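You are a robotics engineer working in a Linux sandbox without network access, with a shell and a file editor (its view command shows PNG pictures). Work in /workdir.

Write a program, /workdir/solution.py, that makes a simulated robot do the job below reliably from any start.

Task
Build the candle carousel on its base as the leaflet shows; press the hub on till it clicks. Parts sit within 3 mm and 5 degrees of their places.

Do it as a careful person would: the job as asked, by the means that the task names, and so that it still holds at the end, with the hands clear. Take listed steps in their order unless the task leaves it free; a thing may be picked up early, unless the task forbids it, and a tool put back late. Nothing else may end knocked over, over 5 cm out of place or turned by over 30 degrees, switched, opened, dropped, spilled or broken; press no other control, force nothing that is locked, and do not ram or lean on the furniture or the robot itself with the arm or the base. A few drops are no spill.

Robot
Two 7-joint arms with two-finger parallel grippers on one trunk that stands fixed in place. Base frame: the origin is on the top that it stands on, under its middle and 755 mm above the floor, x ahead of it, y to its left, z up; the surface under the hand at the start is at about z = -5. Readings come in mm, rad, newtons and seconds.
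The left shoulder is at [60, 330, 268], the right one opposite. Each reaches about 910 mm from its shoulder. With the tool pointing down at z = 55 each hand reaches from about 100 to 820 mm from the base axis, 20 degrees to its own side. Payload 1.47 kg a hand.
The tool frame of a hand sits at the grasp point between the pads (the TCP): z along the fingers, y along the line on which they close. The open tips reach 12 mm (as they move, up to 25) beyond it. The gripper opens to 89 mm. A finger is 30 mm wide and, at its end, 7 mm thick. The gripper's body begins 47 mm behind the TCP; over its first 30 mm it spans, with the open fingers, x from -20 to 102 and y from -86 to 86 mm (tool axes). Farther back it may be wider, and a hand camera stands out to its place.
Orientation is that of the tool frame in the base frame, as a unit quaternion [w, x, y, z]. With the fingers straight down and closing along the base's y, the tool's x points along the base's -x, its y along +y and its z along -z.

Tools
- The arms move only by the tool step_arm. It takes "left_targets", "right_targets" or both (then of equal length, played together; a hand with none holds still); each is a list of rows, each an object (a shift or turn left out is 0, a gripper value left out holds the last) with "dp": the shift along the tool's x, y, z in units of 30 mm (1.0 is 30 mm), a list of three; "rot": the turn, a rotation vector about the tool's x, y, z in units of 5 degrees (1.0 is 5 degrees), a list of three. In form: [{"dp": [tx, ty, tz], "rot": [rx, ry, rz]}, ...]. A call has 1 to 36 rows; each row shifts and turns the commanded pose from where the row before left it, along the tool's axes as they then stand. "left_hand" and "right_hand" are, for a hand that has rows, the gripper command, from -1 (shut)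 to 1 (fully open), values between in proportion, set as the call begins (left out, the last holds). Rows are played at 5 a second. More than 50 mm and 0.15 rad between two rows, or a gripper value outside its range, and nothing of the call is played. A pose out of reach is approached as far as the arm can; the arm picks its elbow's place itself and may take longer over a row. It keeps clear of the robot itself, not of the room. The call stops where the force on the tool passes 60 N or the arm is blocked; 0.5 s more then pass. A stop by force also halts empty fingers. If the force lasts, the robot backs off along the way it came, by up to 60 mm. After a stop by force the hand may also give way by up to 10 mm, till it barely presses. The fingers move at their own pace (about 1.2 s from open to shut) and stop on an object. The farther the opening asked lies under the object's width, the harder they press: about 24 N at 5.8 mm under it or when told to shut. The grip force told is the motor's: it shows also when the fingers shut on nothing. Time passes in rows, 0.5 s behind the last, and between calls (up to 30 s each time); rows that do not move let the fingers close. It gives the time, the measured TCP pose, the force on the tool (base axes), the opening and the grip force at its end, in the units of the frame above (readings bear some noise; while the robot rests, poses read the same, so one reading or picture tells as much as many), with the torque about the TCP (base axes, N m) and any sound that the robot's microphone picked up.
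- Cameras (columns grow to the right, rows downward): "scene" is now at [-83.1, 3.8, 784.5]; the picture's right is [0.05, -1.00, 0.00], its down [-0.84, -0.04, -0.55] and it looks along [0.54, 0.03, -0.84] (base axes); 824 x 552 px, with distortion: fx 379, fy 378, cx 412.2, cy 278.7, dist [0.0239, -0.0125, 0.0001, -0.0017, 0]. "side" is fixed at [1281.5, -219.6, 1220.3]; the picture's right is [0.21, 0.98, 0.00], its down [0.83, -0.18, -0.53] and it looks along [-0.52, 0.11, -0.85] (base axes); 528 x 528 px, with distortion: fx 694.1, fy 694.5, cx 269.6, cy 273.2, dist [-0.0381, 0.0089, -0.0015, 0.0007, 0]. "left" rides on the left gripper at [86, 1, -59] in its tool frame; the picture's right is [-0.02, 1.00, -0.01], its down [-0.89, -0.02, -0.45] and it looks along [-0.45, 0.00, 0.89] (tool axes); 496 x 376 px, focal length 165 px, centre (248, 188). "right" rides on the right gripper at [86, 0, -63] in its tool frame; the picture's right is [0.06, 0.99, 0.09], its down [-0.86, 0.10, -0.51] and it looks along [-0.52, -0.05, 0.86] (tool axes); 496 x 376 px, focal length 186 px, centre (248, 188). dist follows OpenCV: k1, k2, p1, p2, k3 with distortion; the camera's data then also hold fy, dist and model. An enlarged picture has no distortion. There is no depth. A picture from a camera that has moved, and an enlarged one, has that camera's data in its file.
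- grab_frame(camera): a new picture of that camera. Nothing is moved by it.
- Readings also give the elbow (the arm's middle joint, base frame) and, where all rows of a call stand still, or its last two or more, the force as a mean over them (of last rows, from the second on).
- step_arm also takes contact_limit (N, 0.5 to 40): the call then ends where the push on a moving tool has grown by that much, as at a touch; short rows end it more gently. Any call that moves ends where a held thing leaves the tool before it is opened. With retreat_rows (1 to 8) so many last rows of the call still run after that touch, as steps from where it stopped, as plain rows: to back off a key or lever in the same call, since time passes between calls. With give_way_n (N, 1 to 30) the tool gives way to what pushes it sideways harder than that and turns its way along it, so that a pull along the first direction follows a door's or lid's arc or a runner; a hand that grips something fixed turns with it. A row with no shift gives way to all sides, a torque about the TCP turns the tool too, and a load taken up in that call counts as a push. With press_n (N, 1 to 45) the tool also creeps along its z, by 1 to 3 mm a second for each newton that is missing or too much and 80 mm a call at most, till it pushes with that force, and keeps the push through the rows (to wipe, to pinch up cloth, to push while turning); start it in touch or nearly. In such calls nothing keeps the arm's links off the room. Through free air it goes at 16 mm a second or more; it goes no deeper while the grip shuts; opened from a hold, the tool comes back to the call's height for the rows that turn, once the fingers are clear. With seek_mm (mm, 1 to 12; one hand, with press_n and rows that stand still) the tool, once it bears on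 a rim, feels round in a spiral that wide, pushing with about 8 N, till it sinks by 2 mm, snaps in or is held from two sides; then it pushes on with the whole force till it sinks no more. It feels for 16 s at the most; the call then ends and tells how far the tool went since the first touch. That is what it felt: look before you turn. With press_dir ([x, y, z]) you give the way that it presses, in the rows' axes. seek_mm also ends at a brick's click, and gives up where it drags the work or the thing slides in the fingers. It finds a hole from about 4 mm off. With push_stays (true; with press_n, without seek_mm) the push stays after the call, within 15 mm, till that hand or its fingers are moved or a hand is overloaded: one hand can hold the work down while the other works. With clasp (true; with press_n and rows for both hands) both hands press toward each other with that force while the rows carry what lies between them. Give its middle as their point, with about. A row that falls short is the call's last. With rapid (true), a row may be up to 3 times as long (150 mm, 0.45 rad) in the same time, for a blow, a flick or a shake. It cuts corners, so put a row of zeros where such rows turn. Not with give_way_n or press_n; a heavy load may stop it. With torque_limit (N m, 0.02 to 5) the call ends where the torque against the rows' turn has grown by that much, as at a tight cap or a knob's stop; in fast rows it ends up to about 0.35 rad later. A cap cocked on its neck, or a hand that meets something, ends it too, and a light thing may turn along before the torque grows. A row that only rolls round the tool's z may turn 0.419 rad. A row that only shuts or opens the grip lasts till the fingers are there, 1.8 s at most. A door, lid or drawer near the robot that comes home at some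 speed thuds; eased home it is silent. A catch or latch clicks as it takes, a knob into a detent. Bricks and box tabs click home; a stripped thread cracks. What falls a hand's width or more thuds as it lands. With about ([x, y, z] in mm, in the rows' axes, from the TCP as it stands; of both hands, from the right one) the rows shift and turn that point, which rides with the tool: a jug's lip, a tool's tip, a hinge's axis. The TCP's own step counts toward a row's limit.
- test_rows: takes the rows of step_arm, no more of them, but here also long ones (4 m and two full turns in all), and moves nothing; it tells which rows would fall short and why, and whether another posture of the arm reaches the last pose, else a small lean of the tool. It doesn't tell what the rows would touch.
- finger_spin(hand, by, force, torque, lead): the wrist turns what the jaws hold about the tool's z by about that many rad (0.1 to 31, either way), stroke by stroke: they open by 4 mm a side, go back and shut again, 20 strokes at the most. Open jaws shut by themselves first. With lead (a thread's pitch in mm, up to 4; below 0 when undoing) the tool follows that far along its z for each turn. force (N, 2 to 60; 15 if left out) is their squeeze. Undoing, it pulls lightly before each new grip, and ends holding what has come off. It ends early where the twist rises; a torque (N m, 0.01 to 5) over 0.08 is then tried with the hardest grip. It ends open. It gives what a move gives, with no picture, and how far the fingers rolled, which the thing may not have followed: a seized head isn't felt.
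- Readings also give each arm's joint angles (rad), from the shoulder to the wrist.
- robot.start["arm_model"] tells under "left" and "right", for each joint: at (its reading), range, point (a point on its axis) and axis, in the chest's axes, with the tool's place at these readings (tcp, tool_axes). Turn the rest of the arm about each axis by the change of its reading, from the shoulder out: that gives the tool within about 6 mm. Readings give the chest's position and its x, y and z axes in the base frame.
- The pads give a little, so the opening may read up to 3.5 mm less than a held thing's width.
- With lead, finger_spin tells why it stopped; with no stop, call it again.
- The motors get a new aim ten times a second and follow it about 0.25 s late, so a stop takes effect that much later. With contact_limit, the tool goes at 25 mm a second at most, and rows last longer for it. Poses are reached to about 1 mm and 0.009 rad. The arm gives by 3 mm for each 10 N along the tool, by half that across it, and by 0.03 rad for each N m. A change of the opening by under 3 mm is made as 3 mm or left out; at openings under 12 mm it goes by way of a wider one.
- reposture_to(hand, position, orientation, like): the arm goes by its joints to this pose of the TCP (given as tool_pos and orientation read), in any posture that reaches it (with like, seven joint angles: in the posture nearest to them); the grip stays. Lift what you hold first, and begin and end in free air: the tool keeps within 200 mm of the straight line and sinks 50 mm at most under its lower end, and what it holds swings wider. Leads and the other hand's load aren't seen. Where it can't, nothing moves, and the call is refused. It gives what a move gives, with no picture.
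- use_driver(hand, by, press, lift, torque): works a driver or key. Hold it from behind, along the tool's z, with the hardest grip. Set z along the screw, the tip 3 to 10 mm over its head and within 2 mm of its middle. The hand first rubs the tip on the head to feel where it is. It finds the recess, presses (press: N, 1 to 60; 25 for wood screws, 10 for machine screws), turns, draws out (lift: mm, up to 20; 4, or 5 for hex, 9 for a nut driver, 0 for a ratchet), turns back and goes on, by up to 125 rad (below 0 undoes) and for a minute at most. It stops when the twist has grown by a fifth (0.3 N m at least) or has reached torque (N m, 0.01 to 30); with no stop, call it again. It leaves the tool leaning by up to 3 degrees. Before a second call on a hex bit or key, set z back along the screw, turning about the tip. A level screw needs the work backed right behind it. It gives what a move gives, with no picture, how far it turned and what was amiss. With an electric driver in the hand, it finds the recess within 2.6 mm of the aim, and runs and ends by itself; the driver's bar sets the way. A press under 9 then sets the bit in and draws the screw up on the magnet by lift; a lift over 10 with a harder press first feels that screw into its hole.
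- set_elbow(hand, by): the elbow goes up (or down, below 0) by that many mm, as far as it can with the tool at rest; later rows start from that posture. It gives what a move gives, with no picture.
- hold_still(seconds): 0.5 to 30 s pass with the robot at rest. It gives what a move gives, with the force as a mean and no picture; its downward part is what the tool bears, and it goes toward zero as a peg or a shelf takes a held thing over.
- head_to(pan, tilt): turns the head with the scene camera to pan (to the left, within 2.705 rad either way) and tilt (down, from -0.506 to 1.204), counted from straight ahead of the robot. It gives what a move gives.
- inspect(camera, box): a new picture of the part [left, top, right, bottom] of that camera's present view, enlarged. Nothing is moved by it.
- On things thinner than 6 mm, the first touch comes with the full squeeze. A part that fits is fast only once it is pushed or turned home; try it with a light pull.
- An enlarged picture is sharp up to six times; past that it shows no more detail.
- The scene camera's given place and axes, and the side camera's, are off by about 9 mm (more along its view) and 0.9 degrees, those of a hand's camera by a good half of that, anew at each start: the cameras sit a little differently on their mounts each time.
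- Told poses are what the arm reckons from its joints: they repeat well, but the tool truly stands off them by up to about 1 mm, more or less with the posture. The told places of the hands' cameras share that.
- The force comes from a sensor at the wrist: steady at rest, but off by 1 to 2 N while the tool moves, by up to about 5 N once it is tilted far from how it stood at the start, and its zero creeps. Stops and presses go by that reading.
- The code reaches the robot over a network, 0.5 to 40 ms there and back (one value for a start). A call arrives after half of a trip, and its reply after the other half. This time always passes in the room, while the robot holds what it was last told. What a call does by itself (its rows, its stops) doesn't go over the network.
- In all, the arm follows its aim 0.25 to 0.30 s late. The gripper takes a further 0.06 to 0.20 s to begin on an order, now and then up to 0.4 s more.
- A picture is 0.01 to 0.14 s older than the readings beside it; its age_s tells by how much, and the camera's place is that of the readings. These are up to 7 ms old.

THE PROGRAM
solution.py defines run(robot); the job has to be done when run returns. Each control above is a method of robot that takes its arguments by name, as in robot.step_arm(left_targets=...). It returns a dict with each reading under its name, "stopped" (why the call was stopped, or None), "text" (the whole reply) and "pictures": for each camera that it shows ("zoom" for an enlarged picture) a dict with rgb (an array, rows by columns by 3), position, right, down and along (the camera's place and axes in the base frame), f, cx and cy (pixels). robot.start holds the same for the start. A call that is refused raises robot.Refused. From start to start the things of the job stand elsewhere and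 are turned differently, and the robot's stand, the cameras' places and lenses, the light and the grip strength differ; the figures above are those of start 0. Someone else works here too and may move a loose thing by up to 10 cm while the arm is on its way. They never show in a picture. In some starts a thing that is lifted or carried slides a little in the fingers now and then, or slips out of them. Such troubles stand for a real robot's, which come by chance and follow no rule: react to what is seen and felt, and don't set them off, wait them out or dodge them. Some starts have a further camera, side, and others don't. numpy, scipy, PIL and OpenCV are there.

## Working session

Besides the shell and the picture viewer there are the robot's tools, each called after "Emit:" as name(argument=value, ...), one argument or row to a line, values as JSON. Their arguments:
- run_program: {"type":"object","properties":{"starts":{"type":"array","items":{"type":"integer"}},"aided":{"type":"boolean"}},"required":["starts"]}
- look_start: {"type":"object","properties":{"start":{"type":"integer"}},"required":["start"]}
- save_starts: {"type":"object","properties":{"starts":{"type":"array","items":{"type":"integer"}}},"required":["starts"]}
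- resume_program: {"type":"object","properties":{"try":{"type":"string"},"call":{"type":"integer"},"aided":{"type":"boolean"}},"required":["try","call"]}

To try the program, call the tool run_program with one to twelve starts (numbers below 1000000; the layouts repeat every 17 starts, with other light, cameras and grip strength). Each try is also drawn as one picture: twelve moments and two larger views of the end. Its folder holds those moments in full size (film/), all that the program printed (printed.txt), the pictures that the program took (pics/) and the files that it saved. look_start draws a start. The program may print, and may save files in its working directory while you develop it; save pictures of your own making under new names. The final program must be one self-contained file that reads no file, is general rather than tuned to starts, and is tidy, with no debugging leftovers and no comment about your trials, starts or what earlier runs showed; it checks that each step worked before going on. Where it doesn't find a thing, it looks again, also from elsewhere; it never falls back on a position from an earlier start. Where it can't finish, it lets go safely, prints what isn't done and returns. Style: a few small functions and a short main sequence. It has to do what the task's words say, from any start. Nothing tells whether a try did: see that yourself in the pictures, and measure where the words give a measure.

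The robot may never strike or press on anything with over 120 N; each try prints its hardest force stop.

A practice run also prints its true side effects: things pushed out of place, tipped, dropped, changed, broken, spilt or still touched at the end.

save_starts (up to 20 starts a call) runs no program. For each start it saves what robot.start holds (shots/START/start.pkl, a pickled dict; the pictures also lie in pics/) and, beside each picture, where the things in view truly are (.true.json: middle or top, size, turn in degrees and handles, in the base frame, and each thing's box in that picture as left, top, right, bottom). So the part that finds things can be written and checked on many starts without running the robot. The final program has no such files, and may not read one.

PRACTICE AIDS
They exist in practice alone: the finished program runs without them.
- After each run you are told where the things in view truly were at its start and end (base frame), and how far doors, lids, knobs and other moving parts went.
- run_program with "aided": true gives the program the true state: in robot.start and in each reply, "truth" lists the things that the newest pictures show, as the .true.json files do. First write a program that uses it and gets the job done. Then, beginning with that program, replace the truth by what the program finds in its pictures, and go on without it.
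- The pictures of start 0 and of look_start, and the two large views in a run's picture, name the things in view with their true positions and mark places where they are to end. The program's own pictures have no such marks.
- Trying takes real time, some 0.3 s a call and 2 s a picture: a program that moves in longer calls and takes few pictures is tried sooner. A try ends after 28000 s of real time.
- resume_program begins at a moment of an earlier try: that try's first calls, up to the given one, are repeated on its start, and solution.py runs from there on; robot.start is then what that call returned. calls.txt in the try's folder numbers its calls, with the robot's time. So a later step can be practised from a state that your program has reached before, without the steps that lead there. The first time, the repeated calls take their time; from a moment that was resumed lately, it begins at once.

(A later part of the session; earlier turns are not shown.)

```bash
cd /workdir/dev; cat src/g_find.py
```

```text
# ---------------------------------------------------------------- finding things

TABLE = np.array([0.0, -900.0]), np.array([950.0, 650.0])
BORNE_OUT = 0.54


def picture(shop, camera, box):
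    zoom = shop.robot.inspect(camera=camera.name, box=box)['pictures']['zoom']
    view = view_of(zoom, [arm.balls() for arm in shop.arms])
    view.pose, view.rgb = pose_of(camera.bias) @ view.pose @ camera.mount, camera.balanced(view.rgb)
    return view


def hand_picture(shop, arm, point, radius):
    arm.rest()
    return picture(shop, arm.camera, arm.camera.box_round(arm.pose, point, radius))


def head_picture(shop, point, radius):
    return picture(shop, shop.head, shop.head.box_round(STILL, point, radius))


def head_tiles(shop, margin=170):
    """Enlarged pictures from the head that cover the mat and so much of the table round it."""
    park(shop, *shop.arms)
    mat, whole = shop.the('mat'), shop.head.whole
    border = mat.shape.corners + np.sign(mat.shape.corners) * (margin, margin, 0)
    pixels = np.clip(whole.project(place_points(mat.pose, border)), 0, whole.size)
    low, high, size = pixels.min(0), pixels.max(0), whole.size // 3
    counts = np.ceil((high - low) / (size - 6)).astype(int)
    starts = [np.linspace(a, max(a, b), n).astype(int) for a, b, n in zip(low, high - size, counts)]
    return [picture(shop, shop.head, np.r_[corner, corner + size].tolist()) for corner in itertools.product(*starts)]


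def look(shop, arm, thing, radius, reach=250, earlier=(), roll_weight=0.0, steep=(15, 35, 50)):
    """A picture by the hand camera, from a side that shows the thing well and differs from the earlier ones."""
    sides = np.array([pose_of(thing.middle) @ turn('z', round_) @ turn('y', off) @ shift(z=reach) @ turn('x', 180)
                      for off in steep for round_ in range(0, 360, 30)])
    skin = place_points(thing.pose, thing.shape.skin)
    screens = [other for other in shop.besides(thing) if other.kind not in ('mat', 'holder')]
    costs = np.array([8 * np.any([other.hides(side[:3, 3], skin) for other in screens], 0).mean()
                      + sum(max(0, 55 - degrees_between(side[:3, 2], thing.middle - view.eye)) / 8 for view in earlier)
                      for side in sides])
    cameras = (sides[:, None] @ np.array([turn('z', roll) for roll in range(0, 360, 45)])).reshape(-1, 4, 4)
    tools = cameras @ inv(arm.camera.offset)
    joints, strains = postures(shop, arm, tools)
    costs = np.repeat(costs, 8) + strains + abs(joints - arm.joints) @ (0.5, 0.5, 0.3, 0.3, 0.3, 0.3, 0.25)
    for view in earlier:
        costs += roll_weight * np.maximum(0, 2 - norm(rotation_vector(inv(view.pose) @ cameras), axis=1))
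    rows = np.flatnonzero(np.isfinite(costs))
    costs[rows] += 3 * crowding(shop.gaps(*arm.hand_at(tools[rows], OPEN), shop.things) - shop.wary, 18, 10)
    best = costs.argmin()
    if not np.isfinite(costs[best]):
        raise Setback(f'the {arm.side} hand cannot get a look at the {thing.kind}')
    travel(shop, arm, joints[best], tools[best])
    if arm.gap < OPEN - 5 and not arm.load:
        arm.set_gap(OPEN)
    return hand_picture(shop, arm, thing.middle, radius)


def find_mat(views, floor):
    above = from_above(views, floor, *TABLE, 3.0)
    mask = (likeness(above.level(1.5)[0], 'mat') > 0.8).astype(np.uint8)
    count, labels, sizes, _ = cv2.connectedComponentsWithStats(cv2.morphologyEx(mask, cv2.MORPH_OPEN, np.ones((3, 3))))
    if count < 2:
        raise Setback('the mat is not to be seen')
    areas = np.r_[0, sizes[1:, cv2.CC_STAT_AREA]]
    points = floor_grid(floor, *TABLE, 3.0)[areas[labels] > 0.15 * areas.max()]
    (x, y), (length, width), angle = cv2.minAreaRect(points[:, :2].astype(np.float32))
    if length < width:
        length, width, angle = width, length, angle + 90
    shape = Shape(('mat', box(-length / 2, length / 2, -width / 2, width / 2, -MAT_THICKNESS, 0)))
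    return Thing('mat', shift(x, y, floor) @ turn('z', angle), shape)


def find_large(shop, kind, views, floor):
    """The base on the mat, or the easel that stands beside it or has fallen over, in the head's pictures."""
    screens = [thing for thing in shop.things if thing.kind == 'easel']
    chart = Chart(views, floor, *TABLE, screens, slack=6.0)
    candidates = [thing for thing in chart.search(kind, 60, shop.the('mat').middle, 550)
                  if tilt_of(thing.pose) > 45 or (shop.off_mat(thing.middle) > 50) == (kind == 'easel')][:10]
    for thing in candidates:
        lean = tilt_of(thing.pose) / 40 + shop.wary / 20
        fit([thing], views, leeway((12, 12, min(1 + 12 * lean, 12)), (lean, lean, 12)), 12, screens)
        thing.score = agreement(thing, views, screens, 2)
    if not any(thing.score > 0.45 for thing in candidates):
        raise Setback(f'the {kind} is not to be seen')
    return max(candidates, key=lambda thing: thing.score)


def find_easel(shop, tiles):
    whole = picture(shop, shop.head, [0, 0, *shop.head.whole.size.tolist()])
    return find_large(shop, 'easel', [whole, *tiles], shop.floor - MAT_THICKNESS)


def find_base(shop, tiles):
    found = find_large(shop, 'base', tiles, shop.floor)
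    return found.copy(pose_of(found.pose[:3, 3]) @ turn('z', heading(found.pose[:, 0])))


def spot_parts(shop, views, wanted, centre, reach, least, anyhow=False):
    """Parts of the wanted kinds that pictures from one place show besides the known things, the likeliest first."""
    low, high = centre[:2] - reach - 100, centre[:2] + reach + 100
    low, high = np.maximum(low, TABLE[0] - 50), np.minimum(high, TABLE[1] + 50)
    known = [thing for thing in shop.things if thing.kind != 'mat']
    chart = Chart(views, shop.floor, low, high, known)
    candidates = [thing for kind, count in wanted.items() if count > 0
                  for thing in chart.search(kind, 6 + 4 * count, centre, reach, anyhow)]
    del chart
    spotted = pick_out(candidates, from_above(views, shop.floor, low, high, 0.75), known, least)
    return sorted(spotted, key=lambda thing: shop.off_mat(thing.middle) / 2000 - thing.score)


def take_stock(shop, views):
    """Notes the parts that the head sees: first the plain ones, then those partly hidden if they stand upright."""
    for least, most_tilt in (0.67, 180), (0.57, 180), (0.36, 8):
        wanted = {kind: count - sum(thing.kind == kind for thing in shop.things) for kind, count in PARTS.items()}
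        if not any(wanted.values()):
            break
        for thing in spot_parts(shop, views, wanted, shop.the('mat').middle, 500, least):
            if wanted[thing.kind] > 0 and tilt_of(thing.pose) <= most_tilt:
                wanted[thing.kind] -= 1
                shop.things.append(thing)


def find_bumps(shop, views):
    """Where nothing should be put down: the grey holders on the mat, and the trestles under the beam."""
    mat, level = shop.the('mat'), shop.floor + 12
    rgb, ground = from_above(views, level, *TABLE, 3.0).rgb, floor_grid(level, *TABLE, 3.0)
    grey = likeness(rgb, 'grey') - likeness(rgb, 'mat') > 0.5
    grey &= (abs(mat.local(ground)) < mat.shape.corners.max(0) - 25)[..., :2].all(2)
    for thing in shop.besides(mat):
        grey[grey] = ~thing.shape.crossed(thing.local(views[0].eye), thing.local(ground[grey]), 1.1).any(1)
    blobs = cv2.morphologyEx(grey.astype(np.uint8), cv2.MORPH_OPEN, np.ones((3, 3)))
    count, labels = cv2.connectedComponents(blobs)
    feet = [ground[labels == label].mean(0) - (0, 0, 12) for label in range(1, count)]
    return [*(Thing('bump', pose_of(foot, mat.pose[:3, :3])) for foot in feet),
            *(Thing('trestles', beam.pose) for beam in shop.loose('beam'))]


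def is_new(shop, thing):
    return all(norm(other.middle - thing.middle) > 0.4 * thing.shape.radius + 6
               for other in shop.things if other.kind == thing.kind)


def find_peg(shop, vane, views):
    """The vane or its like upside down. Only the peg tells them apart, and one that points down may be hidden."""
    def likelihood(way):
        pegless, tip = Thing('pegless vane', way.pose), place_points(way.pose, (0, 0, -14))
        evidence = support([way], views, shop.things, 1) - support([pegless], views, shop.things, 1)
        return (max(evidence, 0) + 3 if tilt_of(way.pose) < 70 else evidence) - 6 * (tip[2] < shop.floor_at(tip) - 5)

    return max(vane, vane.copy(vane.pose @ stem_roll(180)), key=likelihood)


def find_holes(shop, part, views):
    """The round part, turned about its axis so that its holes are where they are seen."""
    ways = [part.copy(part.pose @ turn('z', angle)) for angle in range(0, PERIODS.get(part.kind, 360), 6)]
    return max(ways, key=lambda way: support([way.holes()], views, [part, *shop.things], 2.5))


def locate(shop, guess, views, anyhow=False):
    """The pose near the guess that the close views bear out best: lying as usual, or anyhow and at any height."""
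    middle, candidates = guess.middle, [guess.copy()]
    levels = np.arange(shop.floor - MAT_THICKNESS, max(shop.floor + 46, middle[2]), 14)
    for view, level in itertools.product(views, levels if anyhow else [shop.floor_at(middle)]):
        chart = Chart([view], level, middle[:2] - 220, middle[:2] + 220)
        candidates += chart.search(guess.kind, 6, middle, 25, anyhow)
    best = max(candidates, key=lambda thing: settle(thing, views, shop.things, 9) * is_new(shop, thing))
    variants = [best.copy(best.pose @ stem_roll(roll)) for roll in ((0, 180, -25, 25) if best.kind == 'vane' else (0,))]
    best = max(variants, key=lambda thing: settle(thing, views, shop.things, 4))
    if best.kind in ('vane', 'turntable', 'hub'):
        best = (find_peg if best.kind == 'vane' else find_holes)(shop, best, views)
        settle(best, views, shop.things, 2)
    return best


def refit_neighbours(shop, part, views):
    """Corrects the things near the part from the same close views, and adds the holders that they show."""
    charts = [Chart([view], shop.floor, part.middle[:2] - 220, part.middle[:2] + 220) for view in views]
    holders = [Thing('holder', bump.pose) for bump in shop.uneven if bump.kind == 'bump']
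    holders += [holder for chart in charts for holder in chart.search('holder', 3, part.middle, 60)]
    for thing in [*shop.besides(part, shop.the('base'), shop.the('easel'), *shop.built), *holders]:
        if thing.kind == 'mat':
            fit([thing], views, leeway((6, 6, 0), 0), 8, shop.things)
        elif any(view.shows(thing.middle) for view in views):
            moved = thing.copy()
            if settle(moved, views, shop.besides(thing), 8) > 0.48:
                thing.pose = moved.pose
                if thing in holders and is_new(shop, thing):
                    shop.things.append(thing)


def study(shop, guess):
    """Looks closely at a supposed part from two sides; returns it with those views if it is there."""
    if guess not in shop.things:
        shop.things.append(guess)
    arm, views = shop.arms_by_distance(guess)[0], []
    for _ in range(2):
        views.append(look(shop, arm, guess, max(75, guess.shape.radius + 30), earlier=views))
    shop.things.remove(guess)
    part = locate(shop, guess, views)
    if part.score < 0.7:
        leaning = locate(shop, guess, views, anyhow=True)
        part = leaning if leaning.score > max(part.score, BORNE_OUT) + 0.05 else part
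    if part.score < BORNE_OUT or not is_new(shop, part):
        return None, views
    part.failures = guess.failures
    shop.things.append(part)
    refit_neighbours(shop, part, views)
    return part, views


def sweep_points(shop):
    """Places all over the mat and the table round it; first those near the mat that are hidden from the head."""
    def promise(point):
        patch = floor_grid(point[2], point - 80, point + 80, 20).reshape(-1, 3)
        hidden = np.any([thing.hides(shop.head.whole.eye, patch) for thing in shop.besides(mat)], 0)
        return hidden.mean() - shop.off_mat(point) / 250

    mat = shop.the('mat')
    points = place_points(mat.pose, [(x, y, 0) for y in range(-400, 401, 200) for x in range(-500, 501, 200)])
    points = [point for point in points if point[0] > 100 and min(norm(a.shoulder - point) for a in shop.arms) < 850]
    return sorted(points, key=promise, reverse=True)


def guesses(shop, kind):
    """Where a part of the kind may be: as known, as the head now sees it, and as the hands see it."""
    base, mat = shop.the('base'), shop.the('mat')
    shop.things = shop.besides(*(part for part in shop.loose(kind) if part.failures > 1 and part.score < 0.6))
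    yield from sorted(shop.loose(kind), key=lambda t: (t.failures, tilt_of(t.pose) > 8, distance(t.pose, base.pose)))
    tiles = head_tiles(shop, 400)
    for reach, anyhow in (650, False), (450, True):
        yield from spot_parts(shop, tiles, {kind: 15}, mat.middle, reach, 0.35, anyhow)[:2]
    for point in sweep_points(shop):
        place = Thing('holder', pose_of(point))
        try:
            view = look(shop, shop.arms_by_distance(place)[0], place, 170, reach=380)
        except Setback:
            continue
        yield from spot_parts(shop, [view], {kind: 4}, point, 170, 0.48)[:1]


def find_part(shop, kind):
    for guess in guesses(shop, kind):
        try:
            part, views = study(shop, guess)
        except Setback:
            shop.things = shop.besides(guess)
            continue
        if part:
            return part, views
    raise Hopeless(f'no loose {kind} is to be seen')


def rough_fit(thing, views, errors):
    """The best of several fits that set out from all round the supposed pose."""
    tries = [thing.copy(pose_of(2 * errors[:3] * way) @ thing.pose) for way in BEVELS[::2]]
    for one in tries:
        fit([one], views, errors, 25)
    return max(tries, key=lambda one: agreement(one, views, reach=5)).pose


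def calibrate(shop, arm, errors):
    """Finds how the hand camera truly sits, from several views of the base; returns where this hand has the base."""
    base, views = shop.the('base'), []
    for reach in 330, 260, 190, 260, 190, 330:
        try:
            views.append(look(shop, arm, base, 125, reach, views, roll_weight=1.5))
        except Setback:
            continue
        if len(views) == 2:
            base.pose = rough_fit(base, views, errors)
    mount = STILL
    for reach in 22, 8, 3:
        mount = mount @ fit([base], views, errors, reach, shop.things, mount_errors=leeway((5, 5, 9), 0.7))
        if agreement(base.holes(), views, shop.things, 3) < 0.5:
            base.pose = find_holes(shop, base, views).pose
    if len(views) < 3 or min(agreement(base, [view], shop.things, 2) for view in views) < 0.45:
        raise Setback(f'the {arm.side} camera does not show the base where it should be')
    arm.camera.mount = arm.camera.mount @ mount
    return base.pose[:3, 3]


def calibrate_hands(shop):
    """Sets both hand cameras right, and makes the arms agree on where the base is."""
    base = shop.the('base')
    near, far = shop.arms_by_distance(base)
    places = calibrate(shop, near, leeway(15, (0, 0, 3))), calibrate(shop, far, leeway(1, (0, 0, 0.3)))
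    if norm(np.subtract(*places)) > 4:
        raise Setback('the hands do not agree on where the base is')
    base.pose = pose_of(np.mean(places, 0), base.pose[:3, :3])
    for arm, place in zip((near, far), places):
        arm.camera.bias += base.pose[:3, 3] - place
    shop.floor = base.pose[2, 3]


def aim_head(shop, things, view, errors, reach):
    """Corrects the head camera so that the things, whose places are known, appear where they are."""
    shop.head.mount = shop.head.mount @ fit(things, [view], leeway(0, 0), reach, shop.things, mount_errors=errors)


def calibrate_head(shop, seen):
    """Sets the head camera right, which has seen the base at that pose."""
    base = shop.the('base')
    park(shop, *shop.arms)
    view = head_picture(shop, place_points(seen, base.shape.middle), 130)
    rays = unit(place_points(inv(view.pose), [seen[:3, 3], base.pose[:3, 3]]))
    shop.head.mount = twist(np.r_[0, 0, 0, np.cross(*rays)])
    view.pose = view.pose @ shop.head.mount
    aim_head(shop, [base], view, leeway((7, 7, 12), 0.9), 8)


def find_bench(shop):
    """Finds the mat, the base and the easel as the head sees them; returns its pictures."""
    height, width, _ = shop.robot.start['pictures']['scene']['rgb'].shape
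    shop.head = Camera('scene', shop.robot.inspect(camera='scene', box=[0, 0, width, height])['pictures']['zoom'])
    shop.things, shop.wary = [find_mat([shop.head.whole], shop.floor)], WARY
    tiles = head_tiles(shop)
    shop.things.append(find_easel(shop, tiles))
    shop.things.append(find_base(shop, tiles))
    return tiles


def take_bearings(shop):
    """Finds what stands on the table, sets the cameras right by the base, and then notes the parts afresh."""
    tiles = find_bench(shop)
    take_stock(shop, tiles)
    seen = shop.the('base').pose
    calibrate_hands(shop)
    calibrate_head(shop, seen)
    for tile in tiles:
        tile.pose = tile.pose @ shop.head.mount
    shop.things, shop.wary = [find_mat(tiles, shop.floor), shop.the('base')], 0.0
    shop.things.append(find_easel(shop, tiles))
    take_stock(shop, tiles)
    shop.uneven = find_bumps(shop, tiles)


def survey(shop):
    """Takes the bearings, with the head turned otherwise if that fails."""
    for arm in shop.arms:
        arm.swing(PARKED)
    for pan, tilt in (-0.1, 1.05), (0.05, 1.0), (-0.3, 1.1), (0.2, 1.15):
        try:
            park(shop, *shop.arms)
            shop.robot.head_to(pan=pan, tilt=tilt)
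            return take_bearings(shop)
        except Setback as setback:
            print(f'Setback: {setback}.')
    raise Hopeless('the work place cannot be made out')
```

```bash
cd /workdir/dev; cat src/h_plan.py
```

```text
# ---------------------------------------------------------------- choosing a grip

Grip = collections.namedtuple('Grip', 'pose point width rim early cost')
Plan = collections.namedtuple('Plan', 'cost arm grip tool', defaults=(None, None, None))
PLAY, BACK, LIFT, HOVER, DROP = 9, 65, 60, 12, 4
# The opening to ask for where a full squeeze would crush the part.
GENTLE = {'tealight': 34.2}
# The rim of a seat that the pads never meet, and that of one which a grip is not meant for.
CLEAR, BARRED = -99, 999


def shortfall(hold, width, rim):
    """By how much a part stays above its seat when the fingers have come down to the rim of that."""
    tips = box(-12, 12, -width / 2, width / 2, *[finger_tip(width) - 3.5] * 2)
    return max(0.0, rim + 5 - place_points(hold, tips)[..., 2].min(-1).max())


def grip_at(point, width, rim, pitch=0, depth=5.0, low=0.0, spin=0, roll=0, cost=0.0):
    """The pads meet the part at a point that lies depth behind their tips and low beside their middle."""
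    point = np.array(point if np.ndim(point) else (0, 0, point), float)
    pose = (pose_of(point) @ turn('z', spin) @ turn('y', 180) @ turn('x', roll) @ turn('y', pitch)
            @ shift(low * np.sign(pitch), 0, depth - finger_tip(width)))
    return Grip(pose, point, width, rim, shortfall(pose, width, rim), cost + abs(pitch) / 25)


def both_ways(*pitches):
    return sorted({way * pitch for pitch in pitches for way in (-1, 1)})


def figure_grips(height, width):
    """Grips by the widest part: for seating the figure, and for getting it out from between other things."""
    ways = (0, 0), (15, 3), (30, 5), (45, 3), (55, 2), (65, 3), (72, 4), (92, 0)
    seating = [grip_at(height, width, 11, pitch, 7 if abs(pitch) < 20 else 5, low, cost=0.3 + 0.2 * (pitch > 0))
               for pitch, low in ways for pitch in both_ways(pitch)]
    freeing = [grip_at(height, width, BARRED, pitch, depth, low, cost=abs(low) / 5 + 4 - depth)
               for pitch in both_ways(70, 84, 100) for low in (-11, -8, -4, 4, 10) for depth in (4, -3)]
    return seating + freeing


def vane_grips(spin):
    """Grips by the stem, square or askew, and by the peg."""
    seating = [grip_at((20 - abs(pitch) / 15, 0, 6), 12, CLEAR, pitch, depth, spin=spin, roll=roll,
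                       cost=spin / 150 + (4 - depth) / 2 + abs(roll) / 5)
               for pitch in both_ways(0, 15, 30) for roll in both_ways(0, 9, 18)
               for depth in (4, 2, 0) if depth or pitch]
    turning = [grip_at((21, 0, 6), 14, BARRED, pitch, depth, spin=spin, roll=roll, cost=abs(wrap(roll, 90)) / 8)
               for roll in both_ways(*range(30, 181, 15)) for pitch, depth in ((0, 4), (0, 2), (20, 1), (-20, 1))]
    by_peg = [grip_at((0, 0, -10), 11, BARRED, pitch, 5, min(7.5, abs(pitch) / 6), spin + 90, 180, cost=2)
              for pitch in both_ways(0, 30, 55, 70, 82, 94)]
    return seating + turning + by_peg


GRIPS = {
    'turntable': [grip_at(81 if abs(pitch) < 60 else 72, 18, 12, pitch, 8, spin=spin)
                  for pitch in both_ways(0, 15, 30, 62, 75) for spin in range(0, 360, 30)],
    'snowman': figure_grips(21.5, 27) + [grip_at(42, 21, 11, pitch, 6) for pitch in both_ways(0, 15, 30)]
    + [grip_at(47, 21, 11, pitch, 5) for pitch in both_ways(45, 58, 70, 82)]
    + [grip_at(58, 14, BARRED, pitch, 4, 10, cost=4) for pitch in both_ways(60, 92)],
    'fir': figure_grips(23.5, 28) + [grip_at(39.5, 24, 11, pitch, 6, cost=1) for pitch in both_ways(0, 15, 30)],
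    'tealight': [grip_at(17.5, 38, 12, pitch, 6 - abs(pitch) / 20, abs(pitch) / 8)
                 for pitch in both_ways(0, 15, 30, 45)]
    + [grip_at(11 + 6 * np.cos(np.radians(pitch)), 38, BARRED, pitch, 4, 10 * np.cos(np.radians(pitch)))
       for pitch in both_ways(65, 90, 120, 135)],
    'post': [grip_at(100, 16, 12, pitch, 10 if abs(pitch) < 50 else 4)
             for pitch in both_ways(0, 15, 30, 45, 58, 70, 82)]
    + [grip_at(62, 16, BARRED, pitch, 4) for pitch in both_ways(90)],
    'beam': [grip_at((x, 0, 6), 24, CLEAR, pitch, 3.5 - abs(pitch) / 5, cost=abs(x) / 40)
             for x in (-40, 0, 40) for pitch in both_ways(0, 12, 25)]
    + [grip_at((x, 6, 6), 12, BARRED, 0, 4, roll=90) for x in (-30, 30)]
    + [grip_at((72 * np.sign(pitch), 0, 6), width, BARRED, pitch, 3, abs(pitch) / 7, roll=roll, cost=3)
       for pitch in both_ways(25, 45, 62, 78) for width, roll in ((24, 0), (12, 90))],
    'hub': [grip_at(27, 17, CLEAR, pitch, 9 - abs(pitch) / 5, spin=spin, cost=abs(pitch) / 25)
            for pitch in both_ways(0, 12, 25) for spin in (0, 20, 40)]
    + [grip_at(33, 17, CLEAR, 0, 3.5, spin=spin, cost=3) for spin in (0, 20, 40)]
    + [grip_at(8, 74, BARRED, pitch, 8, spin=spin)
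       for pitch in both_ways(45, 70, 90, 110) for spin in range(0, 60, 12)],
    'vane': vane_grips(0) + vane_grips(180),
}
# How each kind may be let go over the mat, as (pitch, roll, height, cost); a leaning one tips over by itself.
RELEASES = {
    'turntable': [(0, 0, 0, 0), (30, 0, 0, 6)], 'snowman': [(0, 0, 0, 0), (96, 0, 0, 6)],
    'fir': [(0, 0, 0, 0), (97, 0, 0, 6)], 'post': [(0, 0, 0, 2), (90, 0, 0, 5)],
    'tealight': [(0, 0, 0, 0), (22, 0, 2, 3), (42, 0, 2, 6), (90, 0, 0, 20)],
    'beam': [(0, 0, 0, 0), (0, 45, 3, 4)], 'hub': [(0, 0, 0, 0), (32, 0, 0, 4), (55, 0, 0, 7), (90, 0, 0, 25)],
    'vane': [(11, -30, 0, 0), (4, 0, 0, 3), (3, -50, 3, 3), (0, 20, 14, 8), (-10, -86, 0, 20), (-8, 95, 2, 26)],
}


def symmetries(kind):
    """The turns that leave a part as it is."""
    turns = [turn('z', angle) for angle in range(0, 360, PERIODS.get(kind, 360) or 15)]
    if kind in ('post', 'beam'):
        middle = pose_of(SHAPES[kind].middle)
        turns += [middle @ turn('x', 180) @ inv(middle) @ way for way in turns]
    return np.array(turns)


def handling(shop, arm, tools, gap, rise, things):
    """The cost of each tool pose, entered along its axis and left upwards or the reverse.

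    Also gives the joint angles at the two ends of that way.
    """
    back, above = tools @ shift(z=-BACK), shift(z=rise) @ tools
    cost = np.where(tools[:, 2, 2] < -0.1, 1 + tools[:, 2, 2], np.inf)
    for stop in tools, tools @ shift(z=-15), tools @ shift(z=-35), back, shift(z=rise / 2) @ tools, above:
        rows = np.flatnonzero(np.isfinite(cost))
        cost[rows] += crowding(shop.gaps(*arm.hand_at(stop[rows], gap), things), 0.3, 3) / 2
    rows, ends = np.flatnonzero(np.isfinite(cost)), np.zeros((2, len(tools), 7))
    joints, strains = postures(shop, arm, tools[rows])
    cost[rows] += strains
    for end, stop in zip(ends, (back, above)):
        end[rows], reached = arm.solve(stop[rows], joints)
        cost[rows] += strain(shop, arm, end[rows], reached) / 2
    return cost, *ends


def grip_costs(shop, arm, part, poses, grips, rise, raised=0.0):
    """For each pose of the part and each grip: the least cost of having the hand there, and the hand's pose."""
    tools = np.array(poses)[:, None, None] @ symmetries(part.kind) @ np.array([grip.pose for grip in grips])[:, None]
    tools[..., 2, 3] += np.reshape(raised, (-1, 1))
    cost, widths = np.zeros(tools.shape[:3]), np.array([grip.width for grip in grips])
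    for width in set(widths):
        some = tools[:, widths == width]
        cost[:, widths == width] = handling(shop, arm, some.reshape(-1, 4, 4), width + PLAY, rise,
                                            shop.besides(part))[0].reshape(some.shape[:3])
    return cost.min(2), np.take_along_axis(tools, cost.argmin(2)[..., None, None, None], 2)[:, :, 0]


def ways_to_take(shop, arm, part):
    """A plan for each grip with which the arm can take the part as it lies."""
    grips = GRIPS[part.kind]
    costs, tools = grip_costs(shop, arm, part, [part.pose], grips, LIFT)
    return [Plan(cost + grip.cost + arm.parked + shop.whim(part), arm, grip, tool)
            for cost, grip, tool in zip(costs[0], grips, tools[0]) if np.isfinite(cost)]


def seating_costs(shop, arm, part, grips):
    """For each grip, the least cost of putting the part into a free seat."""
    parent, seats = free_seats(shop, part.kind)
    early, rise = np.array([grip.early for grip in grips]), ENTRIES[part.kind] + HOVER
    return grip_costs(shop, arm, part, [parent.pose @ seat for seat in seats], grips, rise, early)[0].min(0) + early / 4


def cheapest(plans):
    return min((plan for plan in plans if np.isfinite(plan.cost)), key=lambda plan: plan.cost, default=Plan(np.inf))


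def easiest_take(shop, part):
    return cheapest(plan for arm in shop.arms for plan in ways_to_take(shop, arm, part))


def plan_direct(shop, part, takes):
    """The best of the ways to take the part for going straight to a seat."""
    takes = {arm: [plan for plan in plans if plan.grip.early < ENTRIES[part.kind] - 3] for arm, plans in takes.items()}
    return cheapest(plan._replace(cost=plan.cost + cost) for arm, plans in takes.items() if plans
                    for plan, cost in zip(plans, seating_costs(shop, arm, part, [plan.grip for plan in plans])))


def plan_with_turn(shop, part, takes):
    """The same with the rotor turned first, and by how much."""
    angle, plans = rotor_angle(shop), {}
    for by in 40, -40, 80, -80, 120, -120, 160, -160:
        set_rotor(shop, angle + by)
        plans[by] = plan_direct(shop, part, takes)
    set_rotor(shop, angle)
    by = min(plans, key=lambda key: plans[key].cost + abs(key) / 100)
    return plans[by], by


def free_spots(shop, part, count):
    """Places on the mat with room for the part, well apart, each with its cost."""
    mat = shop.the('mat')
    length, width, _ = mat.shape.corners.max(0) - max(40, 0.8 * part.shape.radius)
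    local = np.array([(x, y, 0) for x in np.arange(-length, length, 20) for y in np.linspace(-width, width, 9)])
    points = place_points(mat.pose, local)
    column, size = points[:, None] + [(0, 0, 10), (0, 0, 40), (0, 0, 100)], part.shape.radius + 20
    room = shop.gaps(column, np.full(3, size), shop.besides(part, mat) + shop.uneven)[:, 1:].min(1)
    costs = (norm(points - shop.the('base').middle, axis=1) / 25 + abs(local[:, 1]) / 10 + np.maximum(10 - room, 0)) / 8
    spots = []
    for row in costs.argsort():
        apart = all(norm(points[row] - other) > 100 for other, _ in spots)
        if len(spots) < count and room[row] > -0.6 * size and apart:
            spots.append((points[row], costs[row]))
    return spots


def lying_places(shop, part, releases):
    """Poses in which the part could be left on the mat, with what each costs."""
    places, costs = [], []
    for (point, spot_cost), (pitch, roll, height, cost) in itertools.product(free_spots(shop, part, 3), releases):
        for yaw in range(0, 360 if pitch or roll else PERIODS.get(part.kind, 360) or 1, 40):
            places.append(shift(z=height) @ pose_of(point) @ turn('z', yaw) @ resting(part.kind, pitch, roll))
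            costs.append(spot_cost + cost + shop.whim(part))
    if not places:
        raise Setback(f'there is no room to put the {part.kind} down')
    skins = place_points(np.array(places), part.shape.skin)
    gaps = shop.gaps(skins, np.zeros(skins.shape[1]), shop.besides(part, shop.the('mat')) + shop.uneven)
    return places, costs + crowding(gaps[:, 1:], 4, 8)


def find_blocker(shop, part):
    """The loose part whose going would best let the fingers at this one."""
    everything, costs = shop.things, {}
    for other in shop.besides(part, *shop.built):
        if other.kind in PARTS and norm(other.middle - part.middle) < part.shape.radius + other.shape.radius + 60:
            shop.things = shop.besides(other)
            costs[other] = 4 * other.failures + easiest_take(shop, part).cost
            shop.things = everything
    if not np.isfinite(min(costs.values(), default=np.inf)):
        raise Setback(f'no grip suits the {part.kind} as it lies')
    return min(costs, key=costs.get)


def plan_detour(shop, part, takes):
    """The best of the ways to take the part for laying it down elsewhere or otherwise."""
    places, costs = lying_places(shop, part, RELEASES[part.kind])
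    best = Plan(np.inf)
    for plan in sorted(sum(takes.values(), []), key=lambda plan: plan.cost)[:120]:
        if plan.cost + min(*costs, 60) < best.cost:
            layings = grip_costs(shop, plan.arm, part, places, [plan.grip], LIFT, DROP)[0][:, 0] + costs
            best = cheapest([best, plan._replace(cost=plan.cost + min(layings.min(), 60))])
    return best
```

```bash
cd /workdir/dev; cat src/i_skills.py
```

```text
# ---------------------------------------------------------------- watching the carousel

def arrange(shop):
    """Puts the built parts where their seats now are."""
    for part in shop.built:
        part.pose = part.parent.pose @ part.seat


def free_seats(shop, kind):
    """What takes the kind, and its seats that are still empty."""
    _, parent, seats = next(step for step in LEAFLET if step[0] == kind)
    parent = shop.the(parent)
    taken = [part.seat for part in shop.built if part.kind == kind]
    seats = [seat for seat in seats if all(distance(seat, other) > 5 for other in taken)]
    return parent, [seat @ turn('z', angle) for seat in seats for angle in ((0, 180) if kind == 'turntable' else (0,))]


def set_rotor(shop, angle):
    turntable = shop.the('turntable')
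    turntable.seat = pose_of(turntable.seat[:3, 3]) @ turn('z', angle)
    arrange(shop)


def rotor_angle(shop):
    return heading(shop.the('turntable').seat[:, 0])


def rotor_marks(shop):
    """What shows how the rotor is turned."""
    return [part.holes() if part.kind in ('turntable', 'hub') else part
            for part in shop.built if part.kind in ROTOR]


def follow_rotor(shop, views):
    """Finds how the rotor is turned. It counts as unturned unless the views plainly show otherwise."""
    @functools.cache
    def evidence(by, reach=2.5):
        set_rotor(shop, before + by)
        return support(rotor_marks(shop), views, shop.things, reach) - min(1.5 * abs(by), 8 + abs(by) / 60)

    before = rotor_angle(shop)
    rough = max(range(-18, 19, 6), key=evidence)
    if evidence(rough) < 6 * len(rotor_marks(shop)):
        rough = max(range(-180, 180, 6), key=evidence)
    set_rotor(shop, before + rough)
    marks = rotor_marks(shop)
    fit(marks, views, leeway(0.2, (0.1, 0.1, 3)), 3, shop.things, marks[0].pose)
    fine = wrap(heading((inv(shop.the('base').pose) @ marks[0].pose)[:, 0]) - before)
    set_rotor(shop, before + max(0, fine, key=lambda by: evidence(by, 1.0)))


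def follow_carousel(shop, views, head=None):
    """Brings the place of the base and the turn of the rotor up to date."""
    base = shop.the('base')
    base.pose = shift(z=shop.floor - base.pose[2, 3]) @ base.pose
    arrange(shop)
    steady = [base, *(part for part in shop.built if part.kind not in ('snowman', 'fir', 'vane'))]
    fit(steady, views, leeway((3, 3, 0.4), (0, 0, 2)), 5, shop.things, base.pose)
    arrange(shop)
    if support(steady, views, shop.things, 1) < 0:
        raise Astray('the carousel is not where it was')
    if head:
        aim_head(shop, steady, head, leeway(1.5, 0.2), 4)
    if shop.built:
        follow_rotor(shop, [*views, head] if head else views)


def refind_carousel(shop):
    """Searches for the base again, after it has not been where it was."""
    base, tiles = shop.the('base'), head_tiles(shop)
    found = find_base(shop, tiles)
    angle = heading(base.pose[:, 0])
    base.pose = shift(*found.pose[:2, 3], shop.floor) @ turn('z', angle + wrap(heading(found.pose[:, 0]) - angle, 180))
    arrange(shop)
    follow_carousel(shop, tiles)


def misfit(part, pose):
    """How far a part is from a pose, as a share of what is allowed."""
    nearest = min(pose @ symmetries(part.kind), key=lambda way: norm(rotation_vector(inv(way) @ part.pose)))
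    round_ = PERIODS.get(part.kind) == 0 or part.kind in ('turntable', 'hub')
    degrees = (degrees_between(nearest[:3, 2], part.pose[:3, 2]) if round_
               else np.degrees(norm(rotation_vector(inv(nearest) @ part.pose))))
    return max(norm(part.middle - part.copy(nearest).middle) / (4 if part.kind == 'vane' else 2.5), degrees / 4.5)


def count_as_built(shop, part, parent, seat):
    angle = heading((inv(parent.pose @ seat) @ part.pose)[:, 0]) if part.kind in ('turntable', 'hub') else 0
    part.parent, part.seat = parent, seat @ turn('z', angle) @ turn('y', VANE_SAG if part.kind == 'vane' else 0)
    shop.built.append(part)
    arrange(shop)


def accept_if_seated(shop, part):
    """Counts a part that was found as built if it sits in one of its seats."""
    parent, seats = free_seats(shop, part.kind)
    seat = min(seats, key=lambda one: misfit(part, parent.pose @ one))
    if misfit(part, parent.pose @ seat) < 1:
        count_as_built(shop, part, parent, seat)
    return part in shop.built


def look_round(shop, thing, count, radius, reach):
    """Pictures of the carousel or a part of it from several sides, some from low down."""
    views = []
    for _ in range(count):
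        views.append(look(shop, shop.arms_by_distance(thing)[0], thing, radius, reach, views, steep=(30, 50, 68)))
    return views


def confirm(shop, part, views):
    """Whether these or better views show a built part in its seat; if not, it counts as loose again."""
    for closer in False, True:
        if closer:
            views = look_round(shop, part, 2, part.shape.radius + 45, 260)
            follow_carousel(shop, views)
        seen = part.copy()
        fit([seen], views, leeway(2, (3, 3, 5)), 4, shop.besides(part))
        if agreement(seen, views, shop.besides(part)) > 0.38 and misfit(seen, part.pose) < 1:
            if part.kind in ('turntable', 'hub'):
                part.seat = part.seat @ turn('z', heading((inv(part.pose) @ seen.pose)[:, 0]))
            arrange(shop)
            return True
    shop.built.remove(part)
    return False


def check_work(shop):
    """Looks the carousel over from all round; whether every built part is still in its seat."""
    whole = Thing('carousel', shop.the('base').pose, Shape(('wood', lathe((80, 30), (80, 170)))))
    views = look_round(shop, whole, 3, 130, 330)
    follow_carousel(shop, views)
    bearing = [part.parent for part in shop.built]
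    return all([confirm(shop, part, views) for part in list(shop.built) if part not in bearing])


# ---------------------------------------------------------------- handling a part

def holds(arm, grip):
    return arm.gap > grip.width - 6 and arm.squeeze > 2


def take_hold(shop, part, plan, views=()):
    """Closes the fingers on the part, after a last look from just above it."""
    arm, gap, relative = plan.arm, plan.grip.width + PLAY, inv(part.pose) @ plan.tool
    _, back, _ = handling(shop, arm, plan.tool[None], gap, LIFT, shop.besides(part))
    arm.set_gap(gap)
    travel(shop, arm, back[0], plan.tool @ shift(z=-BACK))
    view = hand_picture(shop, arm, part.middle, part.shape.radius + 25)
    if part in shop.built:
        follow_carousel(shop, [view])
    else:
        fit([part], [*views, view], leeway(2, 1), 3, shop.things)
        fit([part], [view], leeway((1.5, 1.5, 0.3), 0.2), 2, shop.things, pose_of(part.middle, view.pose[:3, :3]))
    if agreement(part, [view], shop.things) < 0.42:
        raise Setback(f'the {part.kind} is no longer where it was')
    tool = part.pose @ relative
    if arm.glide(tool @ shift(z=-12), contact_limit=8) or arm.glide(tool, 2.5, contact_limit=6):
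        if distance(arm.pose, tool) > 2:
            arm.glide(tool @ shift(z=-BACK))
            raise Setback(f'the fingers met something on the way to the {part.kind}')
    arm.set_gap(GENTLE.get(part.kind, 0))
    if not holds(arm, plan.grip) or arm.gap > plan.grip.width + 5.5:
        let_go(arm, gap)
        raise Setback(f'the fingers did not get the {part.kind}')


def let_go(arm, gap):
    arm.load = None
    arm.set_gap(gap)
    arm.glide(arm.pose @ shift(z=-12), 4)
    arm.glide(arm.pose @ shift(z=12 - BACK), contact_limit=15)


def landing(shop, part):
    """Where a falling part would first meet something."""
    drops = np.array([shift(z=-drop) @ part.pose for drop in range(0, 1000, 4)])
    skins = place_points(drops, part.shape.skin)
    return drops[(shop.gaps(skins, np.zeros(skins.shape[1]), shop.besides(part)).min(1) < 0).argmax()]


def check_load(shop, arm):
    if arm.load and not holds(arm, arm.grip):
        part, arm.load = arm.load, None
        part.pose = landing(shop, part)
        arm.glide(arm.pose @ shift(z=-30), contact_limit=8)
        raise Fallen(f'the {part.kind} has slipped out of the fingers')


def squared(hold, point):
    """The hold after flat faces of the part have come to lie against the pads."""
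    closing = hold[:3, 1]
    face = np.sign(closing) * (abs(closing) == abs(closing).max())
    swing = unit(np.cross(closing, face)) * np.radians(degrees_between(closing, face))
    return twist(np.r_[point, swing]) @ shift(*-point) @ hold


def held_askew(arm):
    return arm.load.kind == 'vane' and arm.gap > 13.5


def find_in_hand(shop, arm, views):
    """Measures how the part sits in the fingers, where it may have swung or slid; returns how surely."""
    part, tries = arm.load, []
    if part.kind in ('vane', 'beam') and not held_askew(arm):
        part.pose = arm.pose @ inv(squared(arm.hold, arm.grip.point))
    frame = pose_of(place_points(part.pose, arm.grip.point), arm.pose[:3, :3])
    for slide, errors, reach in ((0, leeway((0.8, 0.3, 1.2), (1, 5, 2)), 4), (0, leeway((5, 0.5, 6), (6, 15, 4)), 12),
                                 (12, leeway((5, 0.5, 6), (6, 15, 4)), 12)):
        moved = part.copy(shift(z=-slide) @ part.pose)
        fit([moved], views, errors, reach, shop.besides(part), frame)
        tries.append((agreement(moved, views, shop.besides(part), 0.4) + 0.04 * (not tries), moved.pose))
    score, part.pose = max(tries, key=lambda item: item[0])
    arm.hold = inv(part.pose) @ arm.pose
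    early = shortfall(symmetries(part.kind) @ arm.hold, arm.grip.width, arm.grip.rim)
    arm.grip = arm.grip._replace(early=min(early, ENTRIES[part.kind] - 3))
    return score


def look_at_load(shop, arm):
    check_load(shop, arm)
    return find_in_hand(shop, arm, [hand_picture(shop, arm, arm.load.middle, arm.load.shape.radius + 25)])


def pick_up(shop, part, plan, views):
    """Takes the part and lifts it; whether it then sits in the fingers well enough to be built in."""
    arm = plan.arm
    take_hold(shop, part, plan, views)
    arm.load, arm.grip, arm.hold = part, plan.grip, inv(part.pose) @ arm.pose
    arm.hold = arm.hold @ shift(y=(inv(arm.hold) @ np.r_[plan.grip.point, 1])[1])
    start = arm.pose
    if not arm.glide(shift(z=18) @ start, 4, contact_limit=15):
        arm.glide(shift(z=LIFT) @ start, 14)
    return look_at_load(shop, arm) > 0.28 and not held_askew(arm)


def carry_over(shop, arm, targets, rise, raised, extra=0.0):
    """Takes the held part to above the best of the targets; returns the pose that it is to get there."""
    part, grip = arm.load, arm.grip._replace(pose=arm.hold)
    costs, tools = grip_costs(shop, arm, part, targets, [grip], rise, raised)
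    if not np.isfinite(costs.min()):
        raise Setback(f'the {part.kind} cannot be put there as it is held')
    tool = tools[(costs[:, 0] + extra).argmin(), 0]
    _, _, above = handling(shop, arm, tool[None], grip.width + PLAY, rise, shop.besides(part))
    travel(shop, arm, above[0], shift(z=rise) @ tool)
    check_load(shop, arm)
    return shift(z=-raised) @ tool @ inv(arm.hold)


def lay_down(shop, arm):
    """Leaves the held part on the mat, the right way up if that can be done, else as it hangs."""
    check_load(shop, arm)
    up = -arm.hold[:3, 2]
    hanging = -np.degrees(np.arcsin(np.clip(up[0], -1, 1))), heading(up[:0:-1]), 3, 50
    places, costs = lying_places(shop, arm.load, [*RELEASES[arm.load.kind], hanging])
    place = carry_over(shop, arm, places, LIFT, DROP, costs)
    look_at_load(shop, arm)
    if not arm.glide(shift(z=8) @ place @ arm.hold, 8, contact_limit=6):
        arm.glide(shift(z=-6) @ place @ arm.hold, 1.3, contact_limit=4)
    let_go(arm, arm.grip.width + PLAY)


def lower_into(shop, arm, seat, nudges):
    """Lowers the held part into its seat, feeling round it where it meets the rim."""
    entry, goal = ENTRIES[arm.load.kind], seat @ arm.hold
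    for nudge in nudges:
        mouth = shift(*nudge, entry + 2.5) @ goal
        arm.glide(mouth, 4, contact_limit=8)
        arm.glide(mouth)
        for limit in 4, 8:
            arm.glide(shift(z=goal[2, 3] - 3 - arm.pose[2, 3]) @ arm.pose, 1.3, contact_limit=limit)
            check_load(shop, arm)
            if (arm.pose - goal)[2, 3] < arm.grip.early + 2.5:
                return True
        arm.glide(shift(z=mouth[2, 3] - arm.pose[2, 3]) @ arm.pose, 4)
    return False


def press_home(arm):
    """Presses the hub straight down, harder and harder, till it clicks."""
    for force in 15, 25, 33, 40, 45:
        if arm.clicked:
            break
        arm.step([{}] * 6, press_n=force, press_dir=(-arm.pose[2, :3]).tolist())
    if not arm.clicked:
        arm.glide(shift(z=ENTRIES['hub'] + HOVER) @ arm.pose, 4)
        raise Setback('the hub has not clicked')


def watch(shop, arm, point, radius):
    """Pictures by the hand and the head, by which the carousel and the held part are brought up to date."""
    own, head = hand_picture(shop, arm, point, radius), head_picture(shop, point, radius + 20)
    check_load(shop, arm)
    follow_carousel(shop, [own], head)
    if arm.load:
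        find_in_hand(shop, arm, [own, head])
    return own, head


def hover(shop, arm, radius):
    """Brings the held part over a free seat, once more if it has shifted much; returns its pose in that seat."""
    part = arm.load
    parent, seats = free_seats(shop, part.kind)
    for _ in range(2):
        goal = carry_over(shop, arm, [parent.pose @ seat for seat in seats], ENTRIES[part.kind] + HOVER,
                          arm.grip.early + 1.5)
        seat, planned = inv(parent.pose) @ goal, goal @ arm.hold
        watch(shop, arm, (part.middle + goal[:3, 3]) / 2, radius)
        if abs(place_points(parent.pose @ seat @ arm.hold - planned, [(0, 0, 20), (0, 0, -60)])).max() < 6:
            break
    return parent.pose @ seat


def insert(shop, arm):
    """Puts the held part into a free seat, and checks that it sits there."""
    part, arm.clicked = arm.load, False
    radius = max(70, part.shape.radius + 25)
    for ring in 0, 0.9, 1.6:
        goal = hover(shop, arm, radius)
        nudges = [(0, 0)] + [turn('z', angle)[:2, 0] * ring for angle in range(0, 360, 60) if ring]
        if lower_into(shop, arm, goal, nudges):
            watch(shop, arm, part.middle, radius)
            if part.kind == 'hub' or misfit(part, shift(z=arm.grip.early) @ goal) < 2.5:
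                break
        arm.glide(shift(z=(goal @ arm.hold - arm.pose)[2, 3] + ENTRIES[part.kind] + HOVER) @ arm.pose, 5)
    else:
        raise Setback(f'the {part.kind} does not go in')
    if part.kind == 'hub':
        press_home(arm)
    let_go(arm, arm.grip.width + PLAY)
    parent, seats = free_seats(shop, part.kind)
    count_as_built(shop, part, parent, min(seats, key=lambda seat: norm(parent.pose @ seat - goal)))
    if not confirm(shop, part, watch(shop, arm, part.middle, radius)):
        raise Setback(f'the {part.kind} does not seem to sit right')


def turn_rotor(shop, by):
    """Turns the rotor by its spindle or, once that is on, by the hub."""
    handle = [part for part in shop.built if part.kind in ('turntable', 'hub')][-1]
    grips, plans = [grip for grip in GRIPS[handle.kind] if grip.pose[2, 2] < -0.999], []
    for arm, grip in itertools.product(shop.arms, grips):
        tools = handle.pose @ symmetries(handle.kind) @ grip.pose
        costs, joints, _ = handling(shop, arm, tools, grip.width + PLAY, LIFT, shop.besides(handle))
        ends = joints[:, 6] - np.radians(by) * (arm.axes[6] @ arm.tool[:3, 2])
        plans += [Plan(cost + grip.cost + arm.parked + abs(end) / 3, arm, grip, tool)
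                  for cost, end, tool in zip(costs, ends, tools) if abs(end) < 2.8 and np.isfinite(cost)]
    plan, angle = cheapest(plans), rotor_angle(shop) + by
    if not plan.arm:
        raise Setback('no hand can turn the rotor')
    take_hold(shop, handle, plan)
    plan.arm.glide(plan.arm.pose @ turn('z', rotor_angle(shop) - angle), contact_limit=12)
    set_rotor(shop, angle)
    let_go(plan.arm, plan.grip.width + PLAY)
    follow_carousel(shop, [hand_picture(shop, plan.arm, handle.middle, 110)])


# ---------------------------------------------------------------- the job

def set_aside(shop, blocker):
    """Moves a loose part that is in the way to a free place."""
    blocker.failures += 1
    part, views = study(shop, blocker)
    if part:
        plan = easiest_take(shop, part)
        if not plan.arm:
            raise Setback(f'no grip suits the {part.kind} that is in the way')
        pick_up(shop, part, plan, views)
        lay_down(shop, plan.arm)


def fit_part(shop, kind):
    """Finds a loose part of the kind and builds it in, or lays it ready for that."""
    part, views = find_part(shop, kind)
    if accept_if_seated(shop, part):
        return
    part.failures += 1
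    takes = {arm: ways_to_take(shop, arm, part) for arm in shop.arms}
    if not any(takes.values()):
        return set_aside(shop, find_blocker(shop, part))
    plan, by, direct = plan_direct(shop, part, takes), 0, True
    if plan.cost > 16 and kind in ROTOR and kind != 'turntable':
        turned, angle = plan_with_turn(shop, part, takes)
        plan, by = (turned._replace(cost=turned.cost + 4), angle) if turned.cost + 4 < plan.cost else (plan, 0)
    if plan.cost > 20 and (detour := plan_detour(shop, part, takes)).cost + 10 < plan.cost:
        plan, by, direct = detour, 0, False
    if by:
        turn_rotor(shop, by)
    if not pick_up(shop, part, plan, views) or not direct:
        return lay_down(shop, plan.arm)
    try:
        insert(shop, plan.arm)
    except Astray:
        refind_carousel(shop)
        insert(shop, plan.arm)


def missing(shop):
    return [kind for kind, count in PARTS.items() for _ in range(count - sum(p.kind == kind for p in shop.built))]


def free_hands(shop):
    """Puts down what a hand still holds."""
    for arm in shop.arms:
        if arm.load:
            arm.load.failures += 1
            lay_down(shop, arm)


def next_move(shop):
    """Does the next thing that the carousel needs; whether it is finished."""
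    free_hands(shop)
    if missing(shop):
        fit_part(shop, missing(shop)[0])
    elif abs(wrap(rotor_angle(shop), 180)) > 3:
        turn_rotor(shop, -wrap(rotor_angle(shop), 180))
    else:
        return check_work(shop)
    return False


def build(shop):
    tries, remedy = collections.Counter(), None
    while tries[len(shop.built)] < 12:
        tries[len(shop.built)] += 1
        try:
            if remedy:
                remedy(shop)
                remedy = None
            if next_move(shop):
                return
        except Setback as setback:
            print(f'Setback: {setback}.')
            remedy = {Astray: refind_carousel, Fallen: check_work}.get(type(setback))
    raise Hopeless('too many setbacks')


def set_down_here(shop):
    """Lowers what cannot be taken anywhere onto whatever is under it."""
    for arm in shop.arms:
        if arm.load:
            arm.glide(shift(z=-6) @ landing(shop, arm.load) @ arm.hold, 2, contact_limit=4)
            let_go(arm, arm.grip.width + PLAY)


def withdraw(shop):
    """Leaves the hands empty and clear of the work."""
    for step in free_hands, free_hands, set_down_here, lambda _: park(shop, *shop.arms):
        try:
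            step(shop)
        except (Setback, shop.robot.Refused) as setback:
            print(f'Setback: {setback}.')


def run(robot):
    shop = Shop(robot)
    try:
        survey(shop)
        build(shop)
        print('The carousel is built.')
    except (Setback, Hopeless, robot.Refused) as reason:
        print(f'Stopped: {reason}. Not built in: {", ".join(missing(shop)) or "nothing"}.')
    withdraw(shop)
```

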